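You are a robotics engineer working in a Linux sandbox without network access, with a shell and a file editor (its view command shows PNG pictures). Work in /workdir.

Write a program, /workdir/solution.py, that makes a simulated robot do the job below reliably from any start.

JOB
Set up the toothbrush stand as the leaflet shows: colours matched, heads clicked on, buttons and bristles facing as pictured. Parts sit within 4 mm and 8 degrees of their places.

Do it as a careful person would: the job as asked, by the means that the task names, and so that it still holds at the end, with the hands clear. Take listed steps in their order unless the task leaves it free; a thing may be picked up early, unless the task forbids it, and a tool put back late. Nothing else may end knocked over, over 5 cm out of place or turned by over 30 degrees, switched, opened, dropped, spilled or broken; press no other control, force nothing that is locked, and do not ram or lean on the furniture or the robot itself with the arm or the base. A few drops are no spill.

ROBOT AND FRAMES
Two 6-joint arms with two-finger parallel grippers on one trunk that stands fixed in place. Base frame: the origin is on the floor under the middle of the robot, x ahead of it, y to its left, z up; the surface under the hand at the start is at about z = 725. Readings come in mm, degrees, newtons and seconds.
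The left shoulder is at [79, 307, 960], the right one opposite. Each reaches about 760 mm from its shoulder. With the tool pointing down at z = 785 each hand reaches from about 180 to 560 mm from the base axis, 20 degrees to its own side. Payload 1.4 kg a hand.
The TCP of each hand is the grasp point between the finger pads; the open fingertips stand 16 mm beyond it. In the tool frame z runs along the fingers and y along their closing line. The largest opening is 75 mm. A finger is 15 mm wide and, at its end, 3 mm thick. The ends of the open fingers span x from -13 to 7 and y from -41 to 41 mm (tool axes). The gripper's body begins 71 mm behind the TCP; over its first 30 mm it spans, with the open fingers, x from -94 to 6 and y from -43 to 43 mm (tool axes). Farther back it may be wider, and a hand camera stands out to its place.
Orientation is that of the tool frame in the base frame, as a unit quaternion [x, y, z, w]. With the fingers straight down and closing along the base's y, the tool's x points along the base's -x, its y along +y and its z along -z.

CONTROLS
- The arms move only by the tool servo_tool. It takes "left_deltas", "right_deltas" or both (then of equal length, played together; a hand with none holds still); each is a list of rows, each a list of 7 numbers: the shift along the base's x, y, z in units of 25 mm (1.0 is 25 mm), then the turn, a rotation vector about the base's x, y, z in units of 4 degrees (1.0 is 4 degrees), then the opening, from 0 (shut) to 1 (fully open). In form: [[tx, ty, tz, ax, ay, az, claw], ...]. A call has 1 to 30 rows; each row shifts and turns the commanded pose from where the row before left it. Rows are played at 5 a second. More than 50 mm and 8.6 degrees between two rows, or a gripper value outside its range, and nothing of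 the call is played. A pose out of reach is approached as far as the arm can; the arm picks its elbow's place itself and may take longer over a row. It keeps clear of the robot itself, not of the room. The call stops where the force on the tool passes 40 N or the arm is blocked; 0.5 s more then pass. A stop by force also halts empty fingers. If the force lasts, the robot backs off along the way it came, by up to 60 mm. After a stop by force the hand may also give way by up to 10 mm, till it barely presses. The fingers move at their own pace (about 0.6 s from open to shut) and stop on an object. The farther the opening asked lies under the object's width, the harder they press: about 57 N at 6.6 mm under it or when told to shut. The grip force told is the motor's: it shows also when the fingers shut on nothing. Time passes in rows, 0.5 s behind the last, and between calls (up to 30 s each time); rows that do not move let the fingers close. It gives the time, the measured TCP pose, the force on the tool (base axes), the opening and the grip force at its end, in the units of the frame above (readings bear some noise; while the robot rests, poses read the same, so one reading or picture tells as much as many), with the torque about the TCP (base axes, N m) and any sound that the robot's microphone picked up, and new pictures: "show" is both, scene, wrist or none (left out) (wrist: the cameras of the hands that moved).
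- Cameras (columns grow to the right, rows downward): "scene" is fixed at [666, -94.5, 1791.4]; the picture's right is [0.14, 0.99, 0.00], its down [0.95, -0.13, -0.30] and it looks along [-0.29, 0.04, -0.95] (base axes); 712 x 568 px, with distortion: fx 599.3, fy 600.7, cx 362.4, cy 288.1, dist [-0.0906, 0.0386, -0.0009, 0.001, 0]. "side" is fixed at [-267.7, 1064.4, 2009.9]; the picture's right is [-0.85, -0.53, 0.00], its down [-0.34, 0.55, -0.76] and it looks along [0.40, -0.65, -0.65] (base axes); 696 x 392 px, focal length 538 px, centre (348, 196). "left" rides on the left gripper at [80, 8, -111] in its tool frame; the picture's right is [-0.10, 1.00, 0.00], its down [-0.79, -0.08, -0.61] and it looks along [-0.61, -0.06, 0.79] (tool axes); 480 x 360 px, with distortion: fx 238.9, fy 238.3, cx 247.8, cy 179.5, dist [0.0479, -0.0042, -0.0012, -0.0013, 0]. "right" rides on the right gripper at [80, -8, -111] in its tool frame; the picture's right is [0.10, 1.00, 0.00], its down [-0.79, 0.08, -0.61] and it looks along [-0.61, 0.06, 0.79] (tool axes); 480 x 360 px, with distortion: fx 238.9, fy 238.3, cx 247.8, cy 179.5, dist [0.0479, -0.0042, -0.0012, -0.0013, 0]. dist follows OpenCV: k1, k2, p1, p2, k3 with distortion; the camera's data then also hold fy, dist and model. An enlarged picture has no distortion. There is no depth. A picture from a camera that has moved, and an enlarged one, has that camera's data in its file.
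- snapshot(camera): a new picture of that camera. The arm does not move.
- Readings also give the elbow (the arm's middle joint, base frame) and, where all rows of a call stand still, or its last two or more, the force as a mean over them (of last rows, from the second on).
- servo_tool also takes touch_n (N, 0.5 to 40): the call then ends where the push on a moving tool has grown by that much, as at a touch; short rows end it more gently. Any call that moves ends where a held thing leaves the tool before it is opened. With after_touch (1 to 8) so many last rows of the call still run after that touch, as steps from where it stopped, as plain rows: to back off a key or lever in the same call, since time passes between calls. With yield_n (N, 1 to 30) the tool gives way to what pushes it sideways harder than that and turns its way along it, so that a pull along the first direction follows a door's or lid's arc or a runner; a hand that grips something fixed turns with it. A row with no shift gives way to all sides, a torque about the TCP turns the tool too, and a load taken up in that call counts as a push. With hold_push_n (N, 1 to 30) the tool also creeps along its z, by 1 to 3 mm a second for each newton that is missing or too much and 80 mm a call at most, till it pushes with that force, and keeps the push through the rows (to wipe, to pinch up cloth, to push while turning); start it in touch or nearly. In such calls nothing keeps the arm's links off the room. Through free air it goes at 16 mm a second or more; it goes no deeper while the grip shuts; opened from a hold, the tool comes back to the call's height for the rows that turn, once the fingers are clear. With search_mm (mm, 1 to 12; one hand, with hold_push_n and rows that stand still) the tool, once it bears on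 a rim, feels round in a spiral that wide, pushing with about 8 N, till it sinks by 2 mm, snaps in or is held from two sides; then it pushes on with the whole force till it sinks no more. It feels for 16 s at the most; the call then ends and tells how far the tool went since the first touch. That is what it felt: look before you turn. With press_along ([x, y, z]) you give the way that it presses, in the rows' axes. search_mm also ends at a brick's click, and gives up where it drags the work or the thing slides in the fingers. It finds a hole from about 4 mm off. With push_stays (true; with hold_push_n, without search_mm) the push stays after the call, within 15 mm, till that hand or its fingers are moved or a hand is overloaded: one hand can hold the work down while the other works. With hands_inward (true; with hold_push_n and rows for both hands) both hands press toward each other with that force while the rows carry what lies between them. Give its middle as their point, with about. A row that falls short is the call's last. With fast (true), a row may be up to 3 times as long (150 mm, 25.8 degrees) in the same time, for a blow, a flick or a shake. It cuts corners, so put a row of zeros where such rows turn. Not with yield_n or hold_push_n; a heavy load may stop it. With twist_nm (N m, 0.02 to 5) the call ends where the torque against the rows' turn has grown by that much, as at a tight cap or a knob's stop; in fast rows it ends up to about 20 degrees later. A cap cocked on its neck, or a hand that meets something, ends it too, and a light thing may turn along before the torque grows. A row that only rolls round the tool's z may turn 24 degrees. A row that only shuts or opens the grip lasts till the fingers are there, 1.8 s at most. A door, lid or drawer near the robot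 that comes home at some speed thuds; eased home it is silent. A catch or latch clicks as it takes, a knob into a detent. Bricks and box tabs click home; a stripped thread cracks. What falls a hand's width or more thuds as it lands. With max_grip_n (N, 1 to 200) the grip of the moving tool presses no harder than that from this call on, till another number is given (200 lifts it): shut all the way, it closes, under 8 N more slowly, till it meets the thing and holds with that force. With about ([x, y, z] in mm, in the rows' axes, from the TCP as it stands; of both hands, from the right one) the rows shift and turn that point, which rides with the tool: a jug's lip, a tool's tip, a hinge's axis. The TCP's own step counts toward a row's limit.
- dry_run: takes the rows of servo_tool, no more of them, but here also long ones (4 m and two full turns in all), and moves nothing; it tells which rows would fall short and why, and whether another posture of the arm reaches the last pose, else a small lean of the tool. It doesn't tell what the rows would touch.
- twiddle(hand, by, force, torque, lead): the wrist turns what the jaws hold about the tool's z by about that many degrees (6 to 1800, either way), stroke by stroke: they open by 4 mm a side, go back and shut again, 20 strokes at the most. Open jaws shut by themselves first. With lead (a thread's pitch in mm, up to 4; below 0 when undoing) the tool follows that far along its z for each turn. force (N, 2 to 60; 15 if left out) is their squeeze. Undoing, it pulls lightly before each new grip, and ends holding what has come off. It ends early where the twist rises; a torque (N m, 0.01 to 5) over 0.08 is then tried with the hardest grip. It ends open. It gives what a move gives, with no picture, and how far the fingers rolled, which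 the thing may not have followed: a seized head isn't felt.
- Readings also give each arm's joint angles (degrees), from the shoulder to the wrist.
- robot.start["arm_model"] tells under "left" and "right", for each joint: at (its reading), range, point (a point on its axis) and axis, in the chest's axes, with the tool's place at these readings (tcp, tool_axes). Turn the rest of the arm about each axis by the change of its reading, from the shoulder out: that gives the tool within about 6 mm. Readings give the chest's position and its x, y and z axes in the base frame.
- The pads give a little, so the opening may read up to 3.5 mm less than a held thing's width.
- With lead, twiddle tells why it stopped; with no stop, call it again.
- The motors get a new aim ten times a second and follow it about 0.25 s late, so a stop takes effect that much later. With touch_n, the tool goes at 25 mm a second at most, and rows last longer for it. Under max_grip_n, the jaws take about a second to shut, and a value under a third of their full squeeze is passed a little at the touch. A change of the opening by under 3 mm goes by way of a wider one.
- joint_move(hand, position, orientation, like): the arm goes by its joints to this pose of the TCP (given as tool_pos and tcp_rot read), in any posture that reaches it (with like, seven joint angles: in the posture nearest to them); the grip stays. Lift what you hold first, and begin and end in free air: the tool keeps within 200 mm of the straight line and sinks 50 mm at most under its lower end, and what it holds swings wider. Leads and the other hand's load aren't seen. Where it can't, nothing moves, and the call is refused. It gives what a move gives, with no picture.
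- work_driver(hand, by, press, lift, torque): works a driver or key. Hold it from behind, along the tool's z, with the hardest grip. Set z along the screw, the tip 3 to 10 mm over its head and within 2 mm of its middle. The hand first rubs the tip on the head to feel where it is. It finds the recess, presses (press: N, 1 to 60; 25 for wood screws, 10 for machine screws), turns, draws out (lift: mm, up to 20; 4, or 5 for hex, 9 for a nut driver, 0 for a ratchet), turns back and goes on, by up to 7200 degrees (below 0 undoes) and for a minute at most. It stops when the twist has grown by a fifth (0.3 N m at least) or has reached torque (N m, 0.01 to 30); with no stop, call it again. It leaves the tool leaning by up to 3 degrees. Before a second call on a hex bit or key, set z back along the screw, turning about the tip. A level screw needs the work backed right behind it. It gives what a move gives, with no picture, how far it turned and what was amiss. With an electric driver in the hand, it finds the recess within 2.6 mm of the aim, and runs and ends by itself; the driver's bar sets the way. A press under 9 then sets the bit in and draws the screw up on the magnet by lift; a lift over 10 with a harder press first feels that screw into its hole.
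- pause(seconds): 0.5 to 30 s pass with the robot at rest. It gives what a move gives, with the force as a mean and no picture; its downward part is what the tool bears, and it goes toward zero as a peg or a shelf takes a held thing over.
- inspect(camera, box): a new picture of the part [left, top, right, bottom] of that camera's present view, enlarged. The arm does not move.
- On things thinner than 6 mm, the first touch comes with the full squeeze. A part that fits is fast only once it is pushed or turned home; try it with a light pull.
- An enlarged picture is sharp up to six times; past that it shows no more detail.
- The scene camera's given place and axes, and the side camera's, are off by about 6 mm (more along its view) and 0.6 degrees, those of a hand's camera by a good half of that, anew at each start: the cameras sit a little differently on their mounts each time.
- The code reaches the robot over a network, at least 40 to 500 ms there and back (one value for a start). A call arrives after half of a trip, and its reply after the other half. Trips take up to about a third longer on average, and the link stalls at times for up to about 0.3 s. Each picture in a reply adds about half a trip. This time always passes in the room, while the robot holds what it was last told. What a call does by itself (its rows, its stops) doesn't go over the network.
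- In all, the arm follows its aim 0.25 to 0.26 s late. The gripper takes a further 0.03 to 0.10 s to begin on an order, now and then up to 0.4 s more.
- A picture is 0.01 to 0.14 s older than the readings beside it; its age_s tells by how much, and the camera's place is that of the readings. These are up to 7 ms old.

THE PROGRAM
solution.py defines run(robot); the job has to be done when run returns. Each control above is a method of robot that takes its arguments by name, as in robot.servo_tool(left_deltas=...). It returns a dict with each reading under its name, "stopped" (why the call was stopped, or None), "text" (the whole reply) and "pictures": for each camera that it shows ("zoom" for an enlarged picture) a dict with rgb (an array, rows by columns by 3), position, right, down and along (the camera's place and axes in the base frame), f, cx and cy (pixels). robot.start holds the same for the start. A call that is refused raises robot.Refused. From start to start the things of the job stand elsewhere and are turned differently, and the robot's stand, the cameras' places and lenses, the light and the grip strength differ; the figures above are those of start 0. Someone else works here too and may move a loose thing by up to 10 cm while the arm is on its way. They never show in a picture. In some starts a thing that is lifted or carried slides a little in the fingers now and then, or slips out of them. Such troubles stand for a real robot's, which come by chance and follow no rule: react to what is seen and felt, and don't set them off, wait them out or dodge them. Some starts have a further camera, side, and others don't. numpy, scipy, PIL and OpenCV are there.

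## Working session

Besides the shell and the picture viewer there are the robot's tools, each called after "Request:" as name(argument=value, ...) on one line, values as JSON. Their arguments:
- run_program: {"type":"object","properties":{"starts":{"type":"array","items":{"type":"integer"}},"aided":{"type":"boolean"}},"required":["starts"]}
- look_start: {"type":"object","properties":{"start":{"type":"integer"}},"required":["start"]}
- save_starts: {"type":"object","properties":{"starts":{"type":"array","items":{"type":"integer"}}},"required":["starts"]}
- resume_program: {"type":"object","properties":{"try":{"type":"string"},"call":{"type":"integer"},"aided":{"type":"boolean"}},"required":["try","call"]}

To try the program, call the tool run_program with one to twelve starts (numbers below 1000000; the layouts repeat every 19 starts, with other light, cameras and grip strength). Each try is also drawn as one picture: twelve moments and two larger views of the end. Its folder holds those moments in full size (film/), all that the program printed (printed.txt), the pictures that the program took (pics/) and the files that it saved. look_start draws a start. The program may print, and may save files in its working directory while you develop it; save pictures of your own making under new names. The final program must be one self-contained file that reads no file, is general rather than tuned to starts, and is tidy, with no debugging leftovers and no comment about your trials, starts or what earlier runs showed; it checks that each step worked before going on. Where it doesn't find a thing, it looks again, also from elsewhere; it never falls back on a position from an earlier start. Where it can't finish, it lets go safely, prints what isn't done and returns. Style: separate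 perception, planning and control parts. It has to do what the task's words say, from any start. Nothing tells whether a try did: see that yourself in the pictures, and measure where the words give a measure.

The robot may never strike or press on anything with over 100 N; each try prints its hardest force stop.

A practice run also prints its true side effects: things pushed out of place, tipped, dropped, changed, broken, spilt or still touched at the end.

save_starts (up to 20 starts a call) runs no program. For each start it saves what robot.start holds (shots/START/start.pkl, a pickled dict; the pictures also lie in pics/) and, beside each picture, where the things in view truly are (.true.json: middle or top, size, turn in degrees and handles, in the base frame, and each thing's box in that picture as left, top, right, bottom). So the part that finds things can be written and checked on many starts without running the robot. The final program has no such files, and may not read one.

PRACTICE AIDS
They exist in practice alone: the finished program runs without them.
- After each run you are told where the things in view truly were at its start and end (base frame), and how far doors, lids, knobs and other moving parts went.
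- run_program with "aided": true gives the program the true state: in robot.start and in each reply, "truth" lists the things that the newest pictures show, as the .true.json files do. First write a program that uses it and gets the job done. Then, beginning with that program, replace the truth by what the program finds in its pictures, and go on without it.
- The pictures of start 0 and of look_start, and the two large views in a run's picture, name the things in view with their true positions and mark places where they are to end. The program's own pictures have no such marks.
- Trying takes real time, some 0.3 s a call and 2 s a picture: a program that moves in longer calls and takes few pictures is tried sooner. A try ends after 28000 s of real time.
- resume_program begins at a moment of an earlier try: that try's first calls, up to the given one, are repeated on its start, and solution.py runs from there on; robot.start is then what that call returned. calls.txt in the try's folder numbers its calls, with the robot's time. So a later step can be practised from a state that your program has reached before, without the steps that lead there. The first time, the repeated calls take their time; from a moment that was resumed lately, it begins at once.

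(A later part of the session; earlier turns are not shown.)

```bash
cd /workdir; ls; wc -l src/*.py dev/*.py; cat src/10_geometry.py src/20_models.py
```

```text
dev
pics
runs
shots
solution.py
src
start0
tmp
  160 src/10_geometry.py
  163 src/20_models.py
  160 src/30_belief.py
  286 src/40_vision.py
  298 src/50_scene.py
  153 src/60_reach.py
   84 src/70_driver.py
   61 dev/calib.py
   55 dev/ctl.py
   73 dev/exp1.py
   66 dev/harness.py
   50 dev/kin.py
   26 dev/lag.py
   24 dev/layout.py
   22 dev/load.py
   29 dev/offline.py
   81 dev/shape.py
 1791 total
import functools
import itertools

import cv2
import numpy as np
from scipy import ndimage
from scipy.spatial import ConvexHull
from scipy.spatial.distance import cdist
from scipy.spatial.transform import Rotation

# =====================================================================
# Geometry. Poses are 4 x 4 matrices in mm; a twist is (shift, turn in rad).
# =====================================================================

DEG = np.pi / 180
UP = np.array([0.0, 0.0, 1.0])


def norm(vectors):
    return np.linalg.norm(vectors, axis=-1)


def unit(vectors):
    return vectors / np.maximum(norm(vectors), 1e-9)[..., None]


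def wrap(degrees):
    return (degrees + 180) % 360 - 180


def frame(rotation=np.eye(3), position=(0, 0, 0)):
    rotation, position = np.asarray(rotation, float), np.asarray(position, float)
    pose = np.zeros(np.broadcast_shapes(rotation.shape[:-2], position.shape[:-1]) + (4, 4))
    pose[..., :3, :3], pose[..., :3, 3], pose[..., 3, 3] = rotation, position, 1
    return pose


def shift(x=0.0, y=0.0, z=0.0):
    return frame(position=np.stack(np.broadcast_arrays(x, y, z), -1))


def turn(axis, degrees):
    """Pose turned about axis 'x', 'y' or 'z'; degrees may be an array."""
    angle = np.asarray(degrees, float) * DEG
    i, j = {'x': (1, 2), 'y': (2, 0), 'z': (0, 1)}[axis]
    pose = np.tile(np.eye(4), angle.shape + (1, 1))
    pose[..., i, i] = pose[..., j, j] = np.cos(angle)
    pose[..., j, i], pose[..., i, j] = np.sin(angle), -np.sin(angle)
    return pose


def inverse(pose):
    back = np.swapaxes(pose[..., :3, :3], -1, -2)
    return frame(back, -(back @ pose[..., :3, 3:])[..., 0])


def apply(pose, points):
    """Points (n, 3) carried by one pose or by each of a stack of poses."""
    return points @ np.swapaxes(pose[..., :3, :3], -1, -2) + pose[..., None, :3, 3]


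def from_twist(twist):
    return frame(Rotation.from_rotvec(twist[3:]).as_matrix(), twist[:3])


def to_twist(pose):
    return np.r_[pose[:3, 3], Rotation.from_matrix(pose[:3, :3]).as_rotvec()]


def adjoint(pose):
    """Carries a twist from the pose's own axes into those it is given in."""
    rotation = pose[:3, :3]
    matrix = np.zeros((6, 6))
    matrix[:3, :3] = matrix[3:, 3:] = rotation
    matrix[:3, 3:] = np.cross(pose[:3, 3], rotation.T).T
    return matrix


def gap_between(a, b):
    """Shift (mm) and rotation vector (degrees) from pose a to pose b, in base axes."""
    return b[:3, 3] - a[:3, 3], Rotation.from_matrix(b[:3, :3] @ a[:3, :3].T).as_rotvec() / DEG


def moved(pose, offset=(0, 0, 0), rotation=(0, 0, 0)):
    """The pose shifted, and turned about its own origin, in base axes."""
    spin = Rotation.from_rotvec(np.asarray(rotation, float) * DEG).as_matrix()
    return frame(spin @ pose[..., :3, :3], pose[..., :3, 3] + offset)


def yaw_of(pose):
    return np.arctan2(pose[..., 1, 0], pose[..., 0, 0]) / DEG


def lean_of(pose):
    return np.arccos(np.clip(pose[..., 2, 2], -1, 1)) / DEG


def spread(xy, z, lean, yaw):
    """Standard deviations of a twist from mm and degrees."""
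    return np.array([xy, xy, z, lean * DEG, lean * DEG, yaw * DEG])


# ---------------------------------------------------------------------
# The arms: base yaw, shoulder, elbow, wrist pitch, wrist yaw, roll (degrees)
# ---------------------------------------------------------------------

HANDS = ('left', 'right')
OTHER = {'left': 'right', 'right': 'left'}
ARM_BASE = {'left': np.array([60.0, 300.0, 960.0]), 'right': np.array([60.0, -300.0, 960.0])}
SHOULDER, UPPER_ARM, FOREARM, WRIST, HAND = 20.0, 264.0, (245.0, 60.0), 74.0, (166.3, 44.0)
JOINT_AXES = 'zyyyzx'
JOINT_LOW = np.array([-148, -88, -88, -88, -88, -118])
JOINT_HIGH = np.array([148, 118, 85, 88, 88, 118])
LINKS = [shift(SHOULDER), shift(z=UPPER_ARM), shift(FOREARM[0], 0, FOREARM[1]), shift(WRIST), shift(),
         shift(HAND[0], 0, -HAND[1]) @ turn('y', 90)]


def arm_frames(hand, joints):
    """The frames of the six joints and, last, the tool."""
    pose, frames = frame(position=ARM_BASE[hand]), []
    for index, (axis, link) in enumerate(zip(JOINT_AXES, LINKS)):
        pose = pose @ turn(axis, joints[..., index])
        frames.append(pose)
        pose = pose @ link
    return frames + [pose]


def arm_jacobian(hand, joints):
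    """Twist of the tool in its own axes for one radian of each joint."""
    *frames, tool = arm_frames(hand, joints)
    axes = np.array([pose[:3, 'xyz'.index(axis)] for pose, axis in zip(frames, JOINT_AXES)])
    levers = tool[:3, 3] - np.array([pose[:3, 3] for pose in frames])
    return np.vstack([(np.cross(axes, levers) @ tool[:3, :3]).T, (axes @ tool[:3, :3]).T])


def arm_joints(hand, tool):
    """Joint angles for tool poses, and how far (mm) the wrist is inside its reach."""
    centre = tool[..., :3, 3] - HAND[1] * tool[..., :3, 0] - HAND[0] * tool[..., :3, 2] - ARM_BASE[hand]
    yaw = np.arctan2(centre[..., 1], centre[..., 0]) / DEG
    wrist = turn('z', -yaw) @ tool @ turn('y', -90)
    pitch = np.arctan2(-wrist[..., 2, 0], wrist[..., 0, 0])
    swing = np.arcsin(np.clip(wrist[..., 1, 0], -1, 1))
    roll = np.arctan2(-wrist[..., 1, 2], wrist[..., 1, 1])
    out = norm(centre[..., :2]) - SHOULDER - WRIST * np.cos(pitch)
    up = centre[..., 2] + WRIST * np.sin(pitch)
    span, forearm = np.hypot(out, up), np.hypot(*FOREARM)
    rise = np.arctan2(up, out) + np.arccos(np.clip(
        (UPPER_ARM ** 2 + span ** 2 - forearm ** 2) / (2 * UPPER_ARM * span), -1, 1))
    slope = np.arctan2(FOREARM[1], FOREARM[0]) - np.arctan2(up - UPPER_ARM * np.sin(rise),
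                                                            out - UPPER_ARM * np.cos(rise))
    shoulder = np.pi / 2 - rise
    joints = np.stack([yaw * DEG, shoulder, slope - shoulder, pitch - slope, swing, roll], -1) / DEG
    return wrap(joints), UPPER_ARM + forearm - span


def tool_pose(position, heading, tilt):
    """Fingers down, leaning forward by tilt toward the heading, closing level."""
    return frame((turn('z', heading) @ turn('y', 180 - np.asarray(tilt)))[..., :3, :3], position)


# =====================================================================
# Models: every thing is a list of convex solids in its own frame, with the
# origin in the middle of its foot, z up and the front toward -y.
# =====================================================================

TABLE_Z = 725.0
COLOURS = ('green', 'orange', 'purple')


class Solid:
    """A convex solid of one colour. The outline of a traced one is matched in pictures."""

    def __init__(self, colour, points, traced=True):
        hull = ConvexHull(points)
        self.colour, self.traced = colour, traced
        self.points = np.asarray(points, float)[hull.vertices]
        self.planes = np.unique(hull.equations.round(4), axis=0)
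        self.centre = (self.points.min(0) + self.points.max(0)) / 2
        self.radius = norm(self.points - self.centre).max()

    def cloud(self):
        """Points all over the surface, some millimetres apart."""
        spacing, points = np.clip(self.radius / 22, 5, 12), [self.points]
        for a, b, c in self.points[ConvexHull(self.points).simplices]:
            u, v = np.meshgrid(*[np.linspace(0, 1, int(1.5 * norm(end - a) / spacing) + 2) for end in (b, c)])
            points.append(a + np.c_[u[u + v < 1.001], v[u + v < 1.001]] @ [b - a, c - a])
        points = np.vstack(points)
        return points[np.unique((points / spacing).round(), axis=0, return_index=True)[1]]

    def bounds(self):
        """A few planes that enclose the solid."""
        if len(self.planes) <= 26:
            return self.planes
        normals = unit(np.array([n for n in itertools.product((-1, 0, 1), repeat=3) if any(n)], float))
        return np.c_[normals, -(normals @ self.points.T).max(1)]

    def entry(self, origin, rays):
        """Where each unit ray from the origin enters the solid; inf where it misses."""
        depth = np.full(len(rays), np.inf)
        offset = self.centre - origin
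        near = offset @ offset - (rays @ offset) ** 2 < self.radius ** 2
        if near.any():
            slope = rays[near] @ self.planes[:, :3].T
            reach = -(self.planes[:, :3] @ origin + self.planes[:, 3]) / np.where(slope == 0, 1e-9, slope)
            enter = np.where(slope < 0, reach, -np.inf).max(1)
            leave = np.where(slope >= 0, reach, np.inf).min(1)
            depth[near] = np.where((enter < leave) & (enter > 0), enter, np.inf)
        return depth


def lathe(colour, profile, pose=np.eye(4), traced=True):
    """Solid of revolution from (radius, height) pairs."""
    angles = np.linspace(0, 2 * np.pi, 48 if traced else 12, endpoint=False)
    rims = [np.c_[radius * np.cos(angles), radius * np.sin(angles), np.full(len(angles), z)]
            for radius, z in profile]
    return Solid(colour, apply(pose, np.vstack(rims)), traced)


def block(colour, xs, ys, zs, traced=True):
    return Solid(colour, np.array(list(itertools.product(xs, ys, zs)), float), traced)


def plate(colour, length, width, bottom, top, bevel):
    cuts = ((bevel, 0, bevel), (0, bevel, bevel), (bevel, bevel, 0))
    return Solid(colour, np.array([(sx * (length / 2 - dx), sy * (width / 2 - dy), z) for dx, dy, dz in cuts
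                                   for sx in (-1, 1) for sy in (-1, 1) for z in (bottom + dz, top - dz)]))


def facing_front(z):
    """Pose whose z points to the front at this height."""
    return shift(z=z) @ turn('x', 90)


SOCKET_X = {'green': -117.5, 'orange': -62.5, 'purple': -7.5, 'white': 47.5}
PEG_X, STAND_FLOOR, SOCKET_TOP, PEG_TOP = 110.0, 12.0, 35.0, 60.0
HOLDER_X, HOLDER_FLOOR, HOLDER_TOP = (-65.0, 0.0, 65.0), 6.0, 20.0
RACK_X, RACK_Y, RACK_FLOOR, RACK_TOP = (-50.0, 0.0, 50.0), 27.5, 8.0, 22.0
SHOULDER_Z, NECK_Z, HANDLE_TOP, BUTTON_Z = 122.0, 130.0, 148.0, 82.0


def stand_solids():
    sockets = [lathe(colour, [(radius, STAND_FLOOR), (radius, SOCKET_TOP)], shift(x))
               for (colour, x), radius in zip(SOCKET_X.items(), (18.7, 18.7, 18.7, 19.2))]
    return [plate('slate', 305, 80, 0, STAND_FLOOR, 1.5), *sockets,
            lathe('steel', [(6, STAND_FLOOR), (6, PEG_TOP)], shift(PEG_X), traced=False)]


def holder_solids():
    cups = [lathe('white', [(19, 4), (19, HOLDER_TOP)], shift(x), traced=False) for x in HOLDER_X]
    return [plate('white', 200, 70, 1, 4, 0.5), *cups]


def rack_solids():
    return [plate('sky', 150, 100, RACK_FLOOR - 3, RACK_FLOOR, 1)]


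def handle_solids(colour):
    return [lathe(colour, [(13.5, 0), (13.5, 90), (12, 110.5), (9.4, SHOULDER_Z)]),
            lathe('white', [(5, SHOULDER_Z), (5, NECK_Z - 1), (4, NECK_Z)]),
            lathe('steel', [(1.9, NECK_Z), (1.9, HANDLE_TOP)], traced=False),
            lathe('white', [(5, 13.2), (5, 14.5)], facing_front(BUTTON_Z))]


def ring_solids(colour):
    return [lathe(colour, [(9, 0), (9, 8)])]


def head_solids():
    return [lathe('white', [(7, 0), (6.6, 20), (4.1, 33)]),
            lathe('white', [(4.1, 33), (3.2, 60)]),
            lathe('bristle', [(3, -4), (5.5, -2.5), (6.3, 0), (6.2, 12.8)], facing_front(64.5))]


def dispenser_solids():
    return [lathe('white', [(14, 0), (14, 33)]), lathe('teal', [(14, 33), (14, 43)]),
            lathe('white', [(14, 43), (14, 95), (12, 98)]), lathe('teal', [(12, 98), (12, 107.5), (9.2, 116)])]


def beaker_solids():
    return [lathe('yellow', [(28, 0), (23.8, 75), (23, 76)])]


def leaflet_solids():
    return [Solid('white', np.array([(x, y, z) for x in (-210, 210) for y, z in ((0, 0), (193, 0), (135, 265))]), False)]


def finger_solids(side, offset=0.0):
    """One finger in the tool's axes with its pad at y = side * offset."""
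    def piece(sections, traced):
        return Solid('dark', np.array([(x, side * (y + offset), z) for z, xs, ys in sections for x in xs for y in ys]),
                     traced)

    knuckle, middle = (-12, (-31, 6.5), (0, 6.7)), (-40, (-58, 6.5), (1.8, 18.5))
    return [piece([(16, (-3.5, 5.5), (0.3, 2.3)), (14.5, (-6, 6.5), (0, 3)), knuckle], True),
            piece([knuckle, middle], False),
            piece([middle, (-53, (-90, 6.5), (2.6, 24)), (-66, (-94, 6.5), (3, 24))], False)]


def hand_solids(hand):
    """The gripper without its fingers, and the camera on its stalk, in the tool's axes."""
    y = 8 if hand == 'left' else -8
    camera = apply(shift(80, y, -111) @ turn('y', -38), np.array(list(itertools.product((-13, 13), repeat=3))))
    return [block('dark', (-94, 8), (-43, 43), (-101, -66), traced=False),
            block('dark', (-98, -14), (-30, 30), (-200, -101), traced=False),
            block('dark', (-14, 66), (min(y, 0) - 6, max(y, 0) + 6), (-128, -106), traced=False),
            Solid('dark', camera, False)]


FINGER_SOLIDS = {side: finger_solids(side) for side in (-1, 1)}


def placed_fingers(tool, opening):
    return [(solid, tool @ shift(y=side * opening / 2)) for side, solids in FINGER_SOLIDS.items() for solid in solids]


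# Upper arm, forearm and wrist, each with the number of the joint frame that carries it.
ARM_SOLIDS = [(1, block('dark', (-38, 38), (-45, 45), (-30, 300), traced=False)),
              (2, block('dark', (-35, 280), (-42, 42), (20, 98), traced=False)),
              (3, block('dark', (-35, 112), (-38, 38), (-32, 98), traced=False))]
```

```bash
cd /workdir; cat src/30_belief.py src/40_vision.py
```

```text
# =====================================================================
# Perception, part 1: one Kalman filter over the errors of the arms and the
# cameras and over the poses of all things.
# =====================================================================


class Node:
    """A frame that hangs on a parent (None: the room) and may have solids."""

    def __init__(self, name, local, parent=None, solids=()):
        self.name, self.local, self.parent, self.solids = name, local, parent, list(solids)
        self.slots = None

    @property
    def pose(self):
        return self.local if self.parent is None else self.parent.pose @ self.local

    def jacobian(self, size):
        """Twist of this frame, in its own axes, for a change of each state."""
        matrix = np.zeros((6, size))
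        if self.parent is not None:
            matrix += adjoint(inverse(self.local)) @ self.parent.jacobian(size)
        if self.slots is not None:
            matrix[:, self.slots] += np.eye(6)
        return matrix

    def correct(self, change):
        self.local = self.local @ from_twist(change)

    def rides_on(self, node):
        return self is node or (self.parent is not None and self.parent.rides_on(node))


class Hand(Node):
    """The true tool frame. Its states are the joints' offsets, a steady error and a drifting error in base
    axes, and the play of the base joint."""

    DEVIATION = np.r_[np.full(6, 1.6 * DEG), spread(6.5, 6.5, 0.6, 0.6), spread(1.6, 1.6, 0.25, 0.25), 0.1 * DEG]

    def __init__(self, name, reading):
        super().__init__(name, reading, solids=hand_solids(name))
        self.errors, self.reading, self.opening, self.held = np.zeros(len(self.DEVIATION)), reading, 0.0, None

    def _bend(self, joints):
        """How far the joints truly are from what their motors read."""
        pitch, bend = joints[..., 1:4].sum(-1) * DEG, np.zeros(joints.shape) + self.errors[:6] / DEG
        bend[..., 0] += self.errors[18] / DEG
        bend[..., 3] += 0.8 * np.cos(pitch)
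        bend[..., 4] -= 0.84 * np.sin(pitch) * np.sin(joints[..., 4] * DEG)
        return bend

    def frames_at(self, joints):
        """The true frames of the links and, last, of the tool at these motor readings."""
        error = self.errors[6:12] + self.errors[12:18]
        return [moved(pose, error[:3], error[3:] / DEG) for pose in arm_frames(self.name, joints + self._bend(joints))]

    def joints_for(self, poses):
        """What the motors must read for the tool to be truly at these poses; nan where it is out of reach."""
        error = self.errors[6:12] + self.errors[12:18]
        joints, slack = arm_joints(self.name, moved(poses, -error[:3], -error[3:] / DEG))
        joints = joints - self._bend(joints - self._bend(joints))
        return np.where(slack[..., None] > 0, joints, np.nan)

    @property
    def joints(self):
        return arm_joints(self.name, self.reading)[0]

    def jacobian(self, size):
        joints = arm_jacobian(self.name, self.joints + self._bend(self.joints))
        base = adjoint(frame(self.local[:3, :3].T))
        matrix = np.zeros((6, size))
        matrix[:, self.slots] = np.hstack([joints, base, base, joints[:, :1]])
        return matrix

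    def correct(self, change):
        self.errors = self.errors + change
        self.local = self.frames_at(self.joints)[-1]

    def take_reading(self, reading, belief):
        offset, rotation = gap_between(self.reading, reading)
        self.reading = reading
        way = norm(offset) + 3 * norm(rotation)
        keep = np.ones(len(self.errors))
        if way > 0.6:
            keep[12:18], keep[18] = np.exp(-way / 400), np.exp(-way / 1.5)
        belief.fade(self, keep, self.DEVIATION)
        self.correct((keep - 1) * self.errors)

    def fingers(self):
        return finger_solids(-1, self.opening / 2) + finger_solids(1, self.opening / 2)

    def placed(self, joints=None, opening=None):
        """All solids of this arm with their poses, as it is now or at other readings."""
        frames = self.frames_at(self.joints if joints is None else joints)
        return ([(solid, frames[link]) for link, solid in ARM_SOLIDS] + [(solid, frames[-1]) for solid in self.solids]
                + placed_fingers(frames[-1], self.opening if opening is None else opening))


class Belief:
    def __init__(self):
        self.nodes, self.covariance = [], np.zeros((0, 0))

    def add(self, node, deviation):
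        size = len(self.covariance)
        node.slots = np.arange(size, size + len(deviation))
        self.covariance = np.pad(self.covariance, (0, len(deviation)))
        self.nodes.append(node)
        self.loosen(node, deviation)
        return node

    def loosen(self, node, deviation):
        self.covariance[node.slots, node.slots] += np.square(deviation)

    def fade(self, node, keep, deviation):
        """Keeps only a share of what is known of each of the node's states."""
        self.covariance[node.slots, :] *= keep[:, None]
        self.covariance[:, node.slots] *= keep
        self.loosen(node, deviation * np.sqrt(1 - keep ** 2))

    def reset(self, node, parent, local, deviation):
        """Forgets all that was known of a node and starts it anew."""
        node.parent, node.local = parent, local
        self.fade(node, np.zeros(6), deviation)

    def relative(self, node, reference):
        """Pose of the node in the reference's frame (None: the room), with its Jacobian."""
        size = len(self.covariance)
        if reference is None:
            return node.pose, node.jacobian(size)
        pose = inverse(reference.pose) @ node.pose
        return pose, node.jacobian(size) - adjoint(inverse(pose)) @ reference.jacobian(size)

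    def doubt(self, node, reference):
        jacobian = self.relative(node, reference)[1]
        return jacobian @ self.covariance @ jacobian.T

    def hang(self, node, parent, change=np.eye(4)):
        """From now on the node moves with this parent; it stays where it is, but for a change in its own axes."""
        local, jacobian = self.relative(node, parent)
        node.parent, node.local, jacobian = parent, local @ change, adjoint(inverse(change)) @ jacobian
        self.covariance[node.slots, :] = jacobian @ self.covariance
        self.covariance[:, node.slots] = self.covariance @ jacobian.T

    def update(self, jacobian, information, pull):
        """Takes in a measurement of jacobian @ state, given as information and information @ value."""
        shared = self.covariance @ jacobian.T
        gain = shared @ np.linalg.inv(np.eye(len(pull)) + information @ jacobian @ shared)
        change = gain @ pull
        self.covariance -= gain @ information @ shared.T
        self.covariance = (self.covariance + self.covariance.T) / 2
        for node in self.nodes:
            node.correct(change[node.slots])

    def pin(self, node, reference, pose, deviation):
        """Takes in that the node lies at this pose in the reference's frame."""
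        now, jacobian = self.relative(node, reference)
        information = np.diag(1 / np.square(deviation))
        self.update(jacobian, information, information @ to_twist(inverse(now) @ pose))


# =====================================================================
# Perception, part 2: colours in a picture, and outlines matched to it.
# =====================================================================

# Colours as (log red/green, log blue/green, log brightness) against the table's wood: mean, deviation.
PALETTE = {
    'wood': ((0.005, -0.005, -0.06), (0.03, 0.04, 0.2)),
    'green': ((-0.52, -0.08, -0.6), (0.12, 0.08, 0.33)),
    'orange': ((0.34, -0.31, -0.55), (0.08, 0.11, 0.33)),
    'purple': ((0.09, 0.63, -0.6), (0.06, 0.11, 0.33)),
    'yellow': ((0.0, -0.41, -0.2), (0.04, 0.08, 0.28)),
    'teal': ((-0.59, 0.35, -0.26), (0.1, 0.045, 0.22)),
    'blue': ((-0.5, 0.55, -0.6), (0.13, 0.08, 0.28)),
    'white': ((-0.12, 0.19, 0.05), (0.035, 0.045, 0.27)),
    'sky': ((-0.275, 0.3, 0.02), (0.03, 0.03, 0.17)),
    'slate': ((-0.16, 0.26, -0.62), (0.028, 0.04, 0.22)),
    'black': ((-0.1, 0.18, -1.25), (0.04, 0.06, 0.33)),
}


def colour_features(rgb):
    logs = np.log(np.asarray(rgb, np.float32) + 6)
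    red, green, blue = logs[..., 0], logs[..., 1], logs[..., 2]
    return np.stack([red - green, blue - green, (red + green + blue) / 3], -1)


def wood_colour(pictures):
    """The commonest warm colour in the pictures: the table, which serves as the white balance."""
    features = np.vstack([colour_features(picture['rgb'][::4, ::4]).reshape(-1, 3) for picture in pictures])
    warm = features[(features[:, 0] - features[:, 1] > 0.24) & (features[:, 2] > 4.0)]
    if not len(warm):
        return None
    colour = np.median(warm, 0)
    for _ in range(5):
        colour = np.median(warm[np.argsort(norm((warm - colour) * (1, 1, 0.1)))[:len(warm) // 2 + 1]], 0)
    return colour


def picture_pose(picture):
    axes = np.column_stack([picture['right'], picture['down'], picture['along']])
    return frame(Rotation.from_matrix(axes).as_matrix(), picture['position'])


def sample(image, pixels):
    """Bilinear samples of an image at an array (..., 2) of pixels."""
    flat = pixels.reshape(-1, 2).astype(np.float32)
    rows = np.resize(flat, (len(flat) // 1024 + 1, 1024, 2))
    values = cv2.remap(image, rows, None, cv2.INTER_LINEAR, borderMode=cv2.BORDER_REPLICATE)
    return values.reshape(-1, *image.shape[2:])[:len(flat)].reshape(pixels.shape[:-1] + image.shape[2:])


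class View:
    """A picture without distortion, with each pixel's share in each colour."""

    def __init__(self, picture, camera, wood):
        self.camera, self.focal = camera, float(picture['f'])
        self.centre = np.array([picture['cx'], picture['cy']]) - 0.5
        self.rgb = picture['rgb'].astype(np.float32)
        self.size = np.array(self.rgb.shape[1::-1])
        valid = np.ones(self.rgb.shape[:2], np.float32)
        if picture.get('dist') is not None:
            lens, ideal = (np.array([[self.focal, 0, self.centre[0]], [0, fy, self.centre[1]], [0, 0, 1]])
                           for fy in (picture['fy'], self.focal))
            maps = cv2.initUndistortRectifyMap(lens, np.array(picture['dist'], float), None, ideal,
                                               tuple(map(int, self.size)), cv2.CV_32FC1)
            self.rgb = cv2.remap(self.rgb, *maps, cv2.INTER_CUBIC, borderMode=cv2.BORDER_REPLICATE).clip(0, 255)
            valid = cv2.remap(valid, *maps, cv2.INTER_NEAREST)
        self.inland = cv2.erode(valid, np.ones((9, 9), np.uint8), borderValue=0)
        self.features = colour_features(cv2.GaussianBlur(self.rgb, (0, 0), 0.7)) - wood.astype(np.float32)
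        likelihood = {name: (1 + np.square((self.features - np.float32(mean)) / np.float32(deviation)).sum(-1) / 8)
                      ** -5.5 / np.float32(np.prod(deviation)) for name, (mean, deviation) in PALETTE.items()}
        total = sum(likelihood.values()) + 0.5
        self.share = {name: value / total for name, value in likelihood.items()}
        self.share['bristle'] = self.share['blue'] + self.share['white']
        self.share['dark'] = self.share['black'] + self.share['slate']

    def project(self, points):
        return self.centre + self.focal * points[..., :2] / np.maximum(points[..., 2:], 1)

    def rays(self, pixels):
        flat = (pixels - self.centre) / self.focal
        return unit(np.concatenate([flat, np.ones(flat.shape[:-1] + (1,))], -1))

    def contains(self, pixels):
        return sample(self.inland, pixels.clip(-1, 2000)) > 0.5

    def silhouette(self, solid, pose):
        """The outline of a solid as a convex polygon; None if it reaches behind the camera."""
        seen = apply(pose, solid.points)
        return cv2.convexHull(self.project(seen).astype(np.float32)) if seen[:, 2].min() > 10 else None

    def mask(self, placed):
        """The pixels that these solids cover."""
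        image = np.zeros(self.rgb.shape[:2], np.uint8)
        for solid, pose in placed:
            if (polygon := self.silhouette(solid, pose)) is not None:
                cv2.fillConvexPoly(image, polygon.round().astype(np.int32), 1)
        return image

    def blobs(self, colour, hidden):
        """Patches of one colour, as convex polygons."""
        image = ((self.share[colour] > 0.5) & (hidden == 0) & (self.inland > 0)).astype(np.uint8)
        contours = cv2.findContours(image, cv2.RETR_EXTERNAL, cv2.CHAIN_APPROX_SIMPLE)[0]
        hulls = [cv2.convexHull(contour).astype(np.float32) for contour in contours if cv2.contourArea(contour) > 8]
        return sorted(hulls, key=cv2.contourArea)[::-1][:12]

    def motion(self, pose, points):
        """How the pixels of a thing's points move with its twist: (n, 2, 6)."""
        seen = apply(pose, points)
        lens = np.zeros((len(points), 2, 3))
        lens[:, 0, 0] = lens[:, 1, 1] = 1
        lens[:, :, 2] = -seen[:, :2] / seen[:, 2:]
        linear = lens * (self.focal / seen[:, 2])[:, None, None] @ pose[:3, :3]
        return np.concatenate([linear, np.cross(points[:, None], linear)], -1)


def first_hits(rays, placed):
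    """For rays from the camera: depth and index of the nearest of (solid, pose in the camera's frame)."""
    depth, index = np.full(len(rays), np.inf), np.full(len(rays), -1)
    for number, (solid, pose) in enumerate(placed):
        entry = solid.entry(-pose[:3, 3] @ pose[:3, :3], rays @ pose[:3, :3])
        nearer = entry < depth
        depth[nearer], index[nearer] = entry[nearer], number
    return depth, index


class Outline:
    """Points on the visible outline of a thing, with outward normals and the colour inside."""

    def __init__(self, view, solids, pose, others):
        placed = [(solid, pose) for solid in solids] + others
        pieces = [piece for number, solid in enumerate(solids)
                  if solid.traced and (piece := self._trace(view, solid, pose, number)) is not None]
        if not pieces:
            self.points = np.zeros((0, 3))
            return
        points, normals, owner, inset, pitch = (np.concatenate(column) for column in zip(*pieces))
        seen = apply(pose, points)
        pixels, step = view.project(seen), normals * inset[:, None]
        depth, hit = first_hits(view.rays(np.vstack([pixels - step, pixels + step])), placed)
        inner, outer = np.split(hit, 2)
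        colours = np.array([solid.colour for solid, _ in placed] + ['nothing'])
        covered = (outer >= len(solids)) & (depth[len(points):] < norm(seen) - 4)
        keep = (inner == owner) & (colours[outer] != colours[owner]) & ~covered
        self.points, self.normals, self.inset, self.pitch = points[keep], normals[keep], inset[keep], pitch[keep]
        self.owner, self.colours = owner[keep], colours[owner[keep]]

    @staticmethod
    def _trace(view, solid, pose, number):
        seen = apply(pose, solid.points)
        if seen[:, 2].min() < 10:
            return None
        pixels = view.project(seen)
        order = cv2.convexHull(pixels.astype(np.float32), returnPoints=False).ravel()
        corners, ends = pixels[order], np.roll(order, -1)
        sides = pixels[ends] - corners
        lengths = norm(sides)
        thickness = 2 * cv2.contourArea(corners.astype(np.float32)) / lengths.sum()
        spacing = np.clip(min(lengths.sum(), 1500) / 120, 2, None)
        along = np.arange(spacing / 2, lengths.sum(), spacing)
        side = np.searchsorted(np.cumsum(lengths), along)
        part = (along - (np.cumsum(lengths) - lengths)[side]) / lengths[side]
        first, last = order[side], ends[side]
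        part = part * seen[first, 2] / (part * seen[first, 2] + (1 - part) * seen[last, 2])
        points = solid.points[first] + part[:, None] * (solid.points[last] - solid.points[first])
        normals = unit(sides[side]) @ [[0, -1], [1, 0]]
        seen = apply(pose, points)
        keep = view.contains(view.project(seen))
        if thickness < 1.2 or not keep.any():
            return None
        count = keep.sum()
        return (points[keep], normals[keep], np.full(count, number),
                np.full(count, np.clip(0.5 * thickness, 1.3, 3.0)), spacing * seen[keep, 2] / view.focal)

    def __len__(self):
        return len(self.points)

    def shares(self, view, pixels):
        """Each point's own colour's share at pixels (n, ..., 2)."""
        values = np.zeros(pixels.shape[:-1], np.float32)
        for colour in set(self.colours):
            chosen = self.colours == colour
            values[chosen] = sample(view.share[colour], pixels[chosen])
        return values

    def sides(self, view, pixels, least=0.0):
        """The share of its own colour just inside and just outside each point, at pixels (n, k, 2)."""
        step = (self.normals * np.maximum(self.inset, least)[:, None])[:, None]
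        return self.shares(view, pixels - step), self.shares(view, pixels + step)

    def edges(self, view, pixels, reach):
        """The best edge near each pixel along its normal: offset and quality from 0 to 1."""
        offsets = np.arange(-2 * reach - 3, 2 * reach + 3.1, 0.5)
        line = pixels[:, None] + offsets[:, None] * self.normals[:, None]
        across = (self.normals @ [[0, 1], [-1, 0]])[:, None]
        profile = sum(sample(view.rgb, line + side * across) for side in (-0.8, 0, 0.8)) / 3
        slope = 2 * ndimage.gaussian_filter1d(profile, 1.5, axis=1, order=1)
        strength = np.sqrt(np.square(slope).sum(-1) - 0.6 * np.square(slope.sum(-1)) / 3)
        before, middle, after = strength[:, :-2], strength[:, 1:-1], strength[:, 2:]
        inside, outside = self.sides(view, line[:, 1:-1])
        quality = ((middle > before) & (middle >= after)) * middle ** 2 / (middle ** 2 + 6) \
            * np.sqrt((inside * (1 - 0.95 * outside)).clip(0, 1))
        best = (quality * np.sqrt(middle) * np.exp(-0.5 * (offsets[1:-1] / reach) ** 2)).argmax(1)
        at = np.arange(len(best)), best
        fine = 0.25 * (before[at] - after[at]) / np.minimum(before[at] - 2 * middle[at] + after[at], -1e-6)
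        return offsets[1:-1][best] + fine.clip(-0.25, 0.25), quality[at]


class Match:
    """A thing's outline fitted to a view, starting from its expected pose in the camera's frame.

    twist is the correction to that pose, information what the view tells of it, support the share of the
    visible outline that was found, and filled the share that has the thing's colour inside."""

    def __init__(self, view, solids, pose, doubt, others):
        self.twist, self.information, self.support, self.count = np.zeros(6), np.zeros((6, 6)), 0.0, 0
        self.pull, self.surprise, self.filled = np.zeros(6), 0.0, 0.0
        outline = Outline(view, solids, pose, others)
        if len(outline) < 8:
            return
        prior = np.linalg.inv(doubt + np.diag(spread(0.02, 0.02, 0.01, 0.01) ** 2))
        slide, blur = self._slide(view, outline, pose, doubt)
        for round_, reach in enumerate((np.clip(blur, 2.5, 12), np.clip(blur / 2, 2, 6), 2.0, 1.5)):
            now = pose @ from_twist(self.twist)
            if round_ in (1, 3):
                outline = Outline(view, solids, now, others)
                if len(outline) < 8:
                    self.count = 0
                    return
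            self._fit(view, outline, now, prior, slide if round_ == 0 else np.zeros(2), reach)
        self.outline, self.surprise = outline, self.twist @ prior @ self.twist
        self.certain = self.count >= 60 or (blur < 2 and norm(slide) < 4)

    def blurred(self, deviation):
        """Information and pull with the model's own error taken into account."""
        share = np.linalg.inv(np.eye(6) + self.information * deviation ** 2)
        return share @ self.information, share @ self.pull

    @staticmethod
    def _slide(view, outline, pose, doubt):
        """The shift of the whole outline that fits best, and how much it may still be out of shape."""
        motion = view.motion(pose, outline.points)
        common = motion.mean(0)
        scatter = common @ doubt @ common.T + np.eye(2)
        rest = np.einsum('ni,nij->nj', outline.normals, motion - common)
        blur = 1.5 * np.sqrt(np.percentile(np.einsum('ni,ij,nj->n', rest, doubt, rest), 80))
        pixels = view.project(apply(pose, outline.points))
        slide, span = np.zeros(2), np.minimum(3.5 * np.sqrt(np.diag(scatter)), 150)
        while True:
            step = max(1.0, span.max() / 16)
            slides = slide + np.stack(np.meshgrid(*[np.arange(-(s // step), s // step + 1) * step for s in span]),
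                                      -1).reshape(-1, 2)
            inside, outside = outline.sides(view, pixels[:, None] + slides, 0.7 * max(step, blur))
            score = (inside - outside).mean(0)
            score -= 0.008 * np.einsum('ni,ij,nj->n', slides, np.linalg.inv(scatter), slides)
            slide = slides[score.argmax()]
            if step <= 1.5:
                return slide, blur
            span = np.full(2, 1.5 * step)

    def _fit(self, view, outline, now, prior, slide, reach):
        seen = apply(now, outline.points)
        offsets, quality = outline.edges(view, view.project(seen) + slide, reach)
        rows = np.einsum('ni,nij->nj', outline.normals, view.motion(now, outline.points))
        wanted = offsets + outline.normals @ slide + rows @ self.twist
        rows = np.c_[rows, np.ones(len(rows))]                  # the last unknown: how far all edges swell
        noise = np.hypot(0.3, 0.08 * view.focal / seen[:, 2])
        weight = quality * np.minimum(outline.pitch / 8, 1) / noise ** 2
        prior = np.pad(prior, (0, 1))
        prior[6, 6] = 1 / 0.3 ** 2
        miss = offsets
        for scale in np.geomspace(2 * reach, max(reach / 2, 0.7), 6):
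            trust = weight / (1 + (miss / np.maximum(scale, 1.5 * noise)) ** 2) ** 2
            normal, pull = rows.T * trust @ rows, rows.T * trust @ wanted
            solution = np.linalg.solve(normal + prior, pull)
            miss = wanted - rows @ solution
        swell = normal[:6, 6] / (normal[6, 6] + prior[6, 6])
        self.twist = solution[:6]
        self.information, self.pull = normal[:6, :6] - np.outer(swell, normal[6, :6]), pull[:6] - swell * pull[6]
        self.found = (quality > 0.25) & (np.abs(miss) < np.maximum(1.2, 3 * noise))
        inside, outside = outline.sides(view, view.project(seen)[:, None])
        self.count = (self.found | (np.minimum(inside, outside)[:, 0] < 0.5)).sum()
        self.filled = inside.mean()
        self.support, self.miss = self.found.sum() / max(self.count, 1), miss + solution[6]
```

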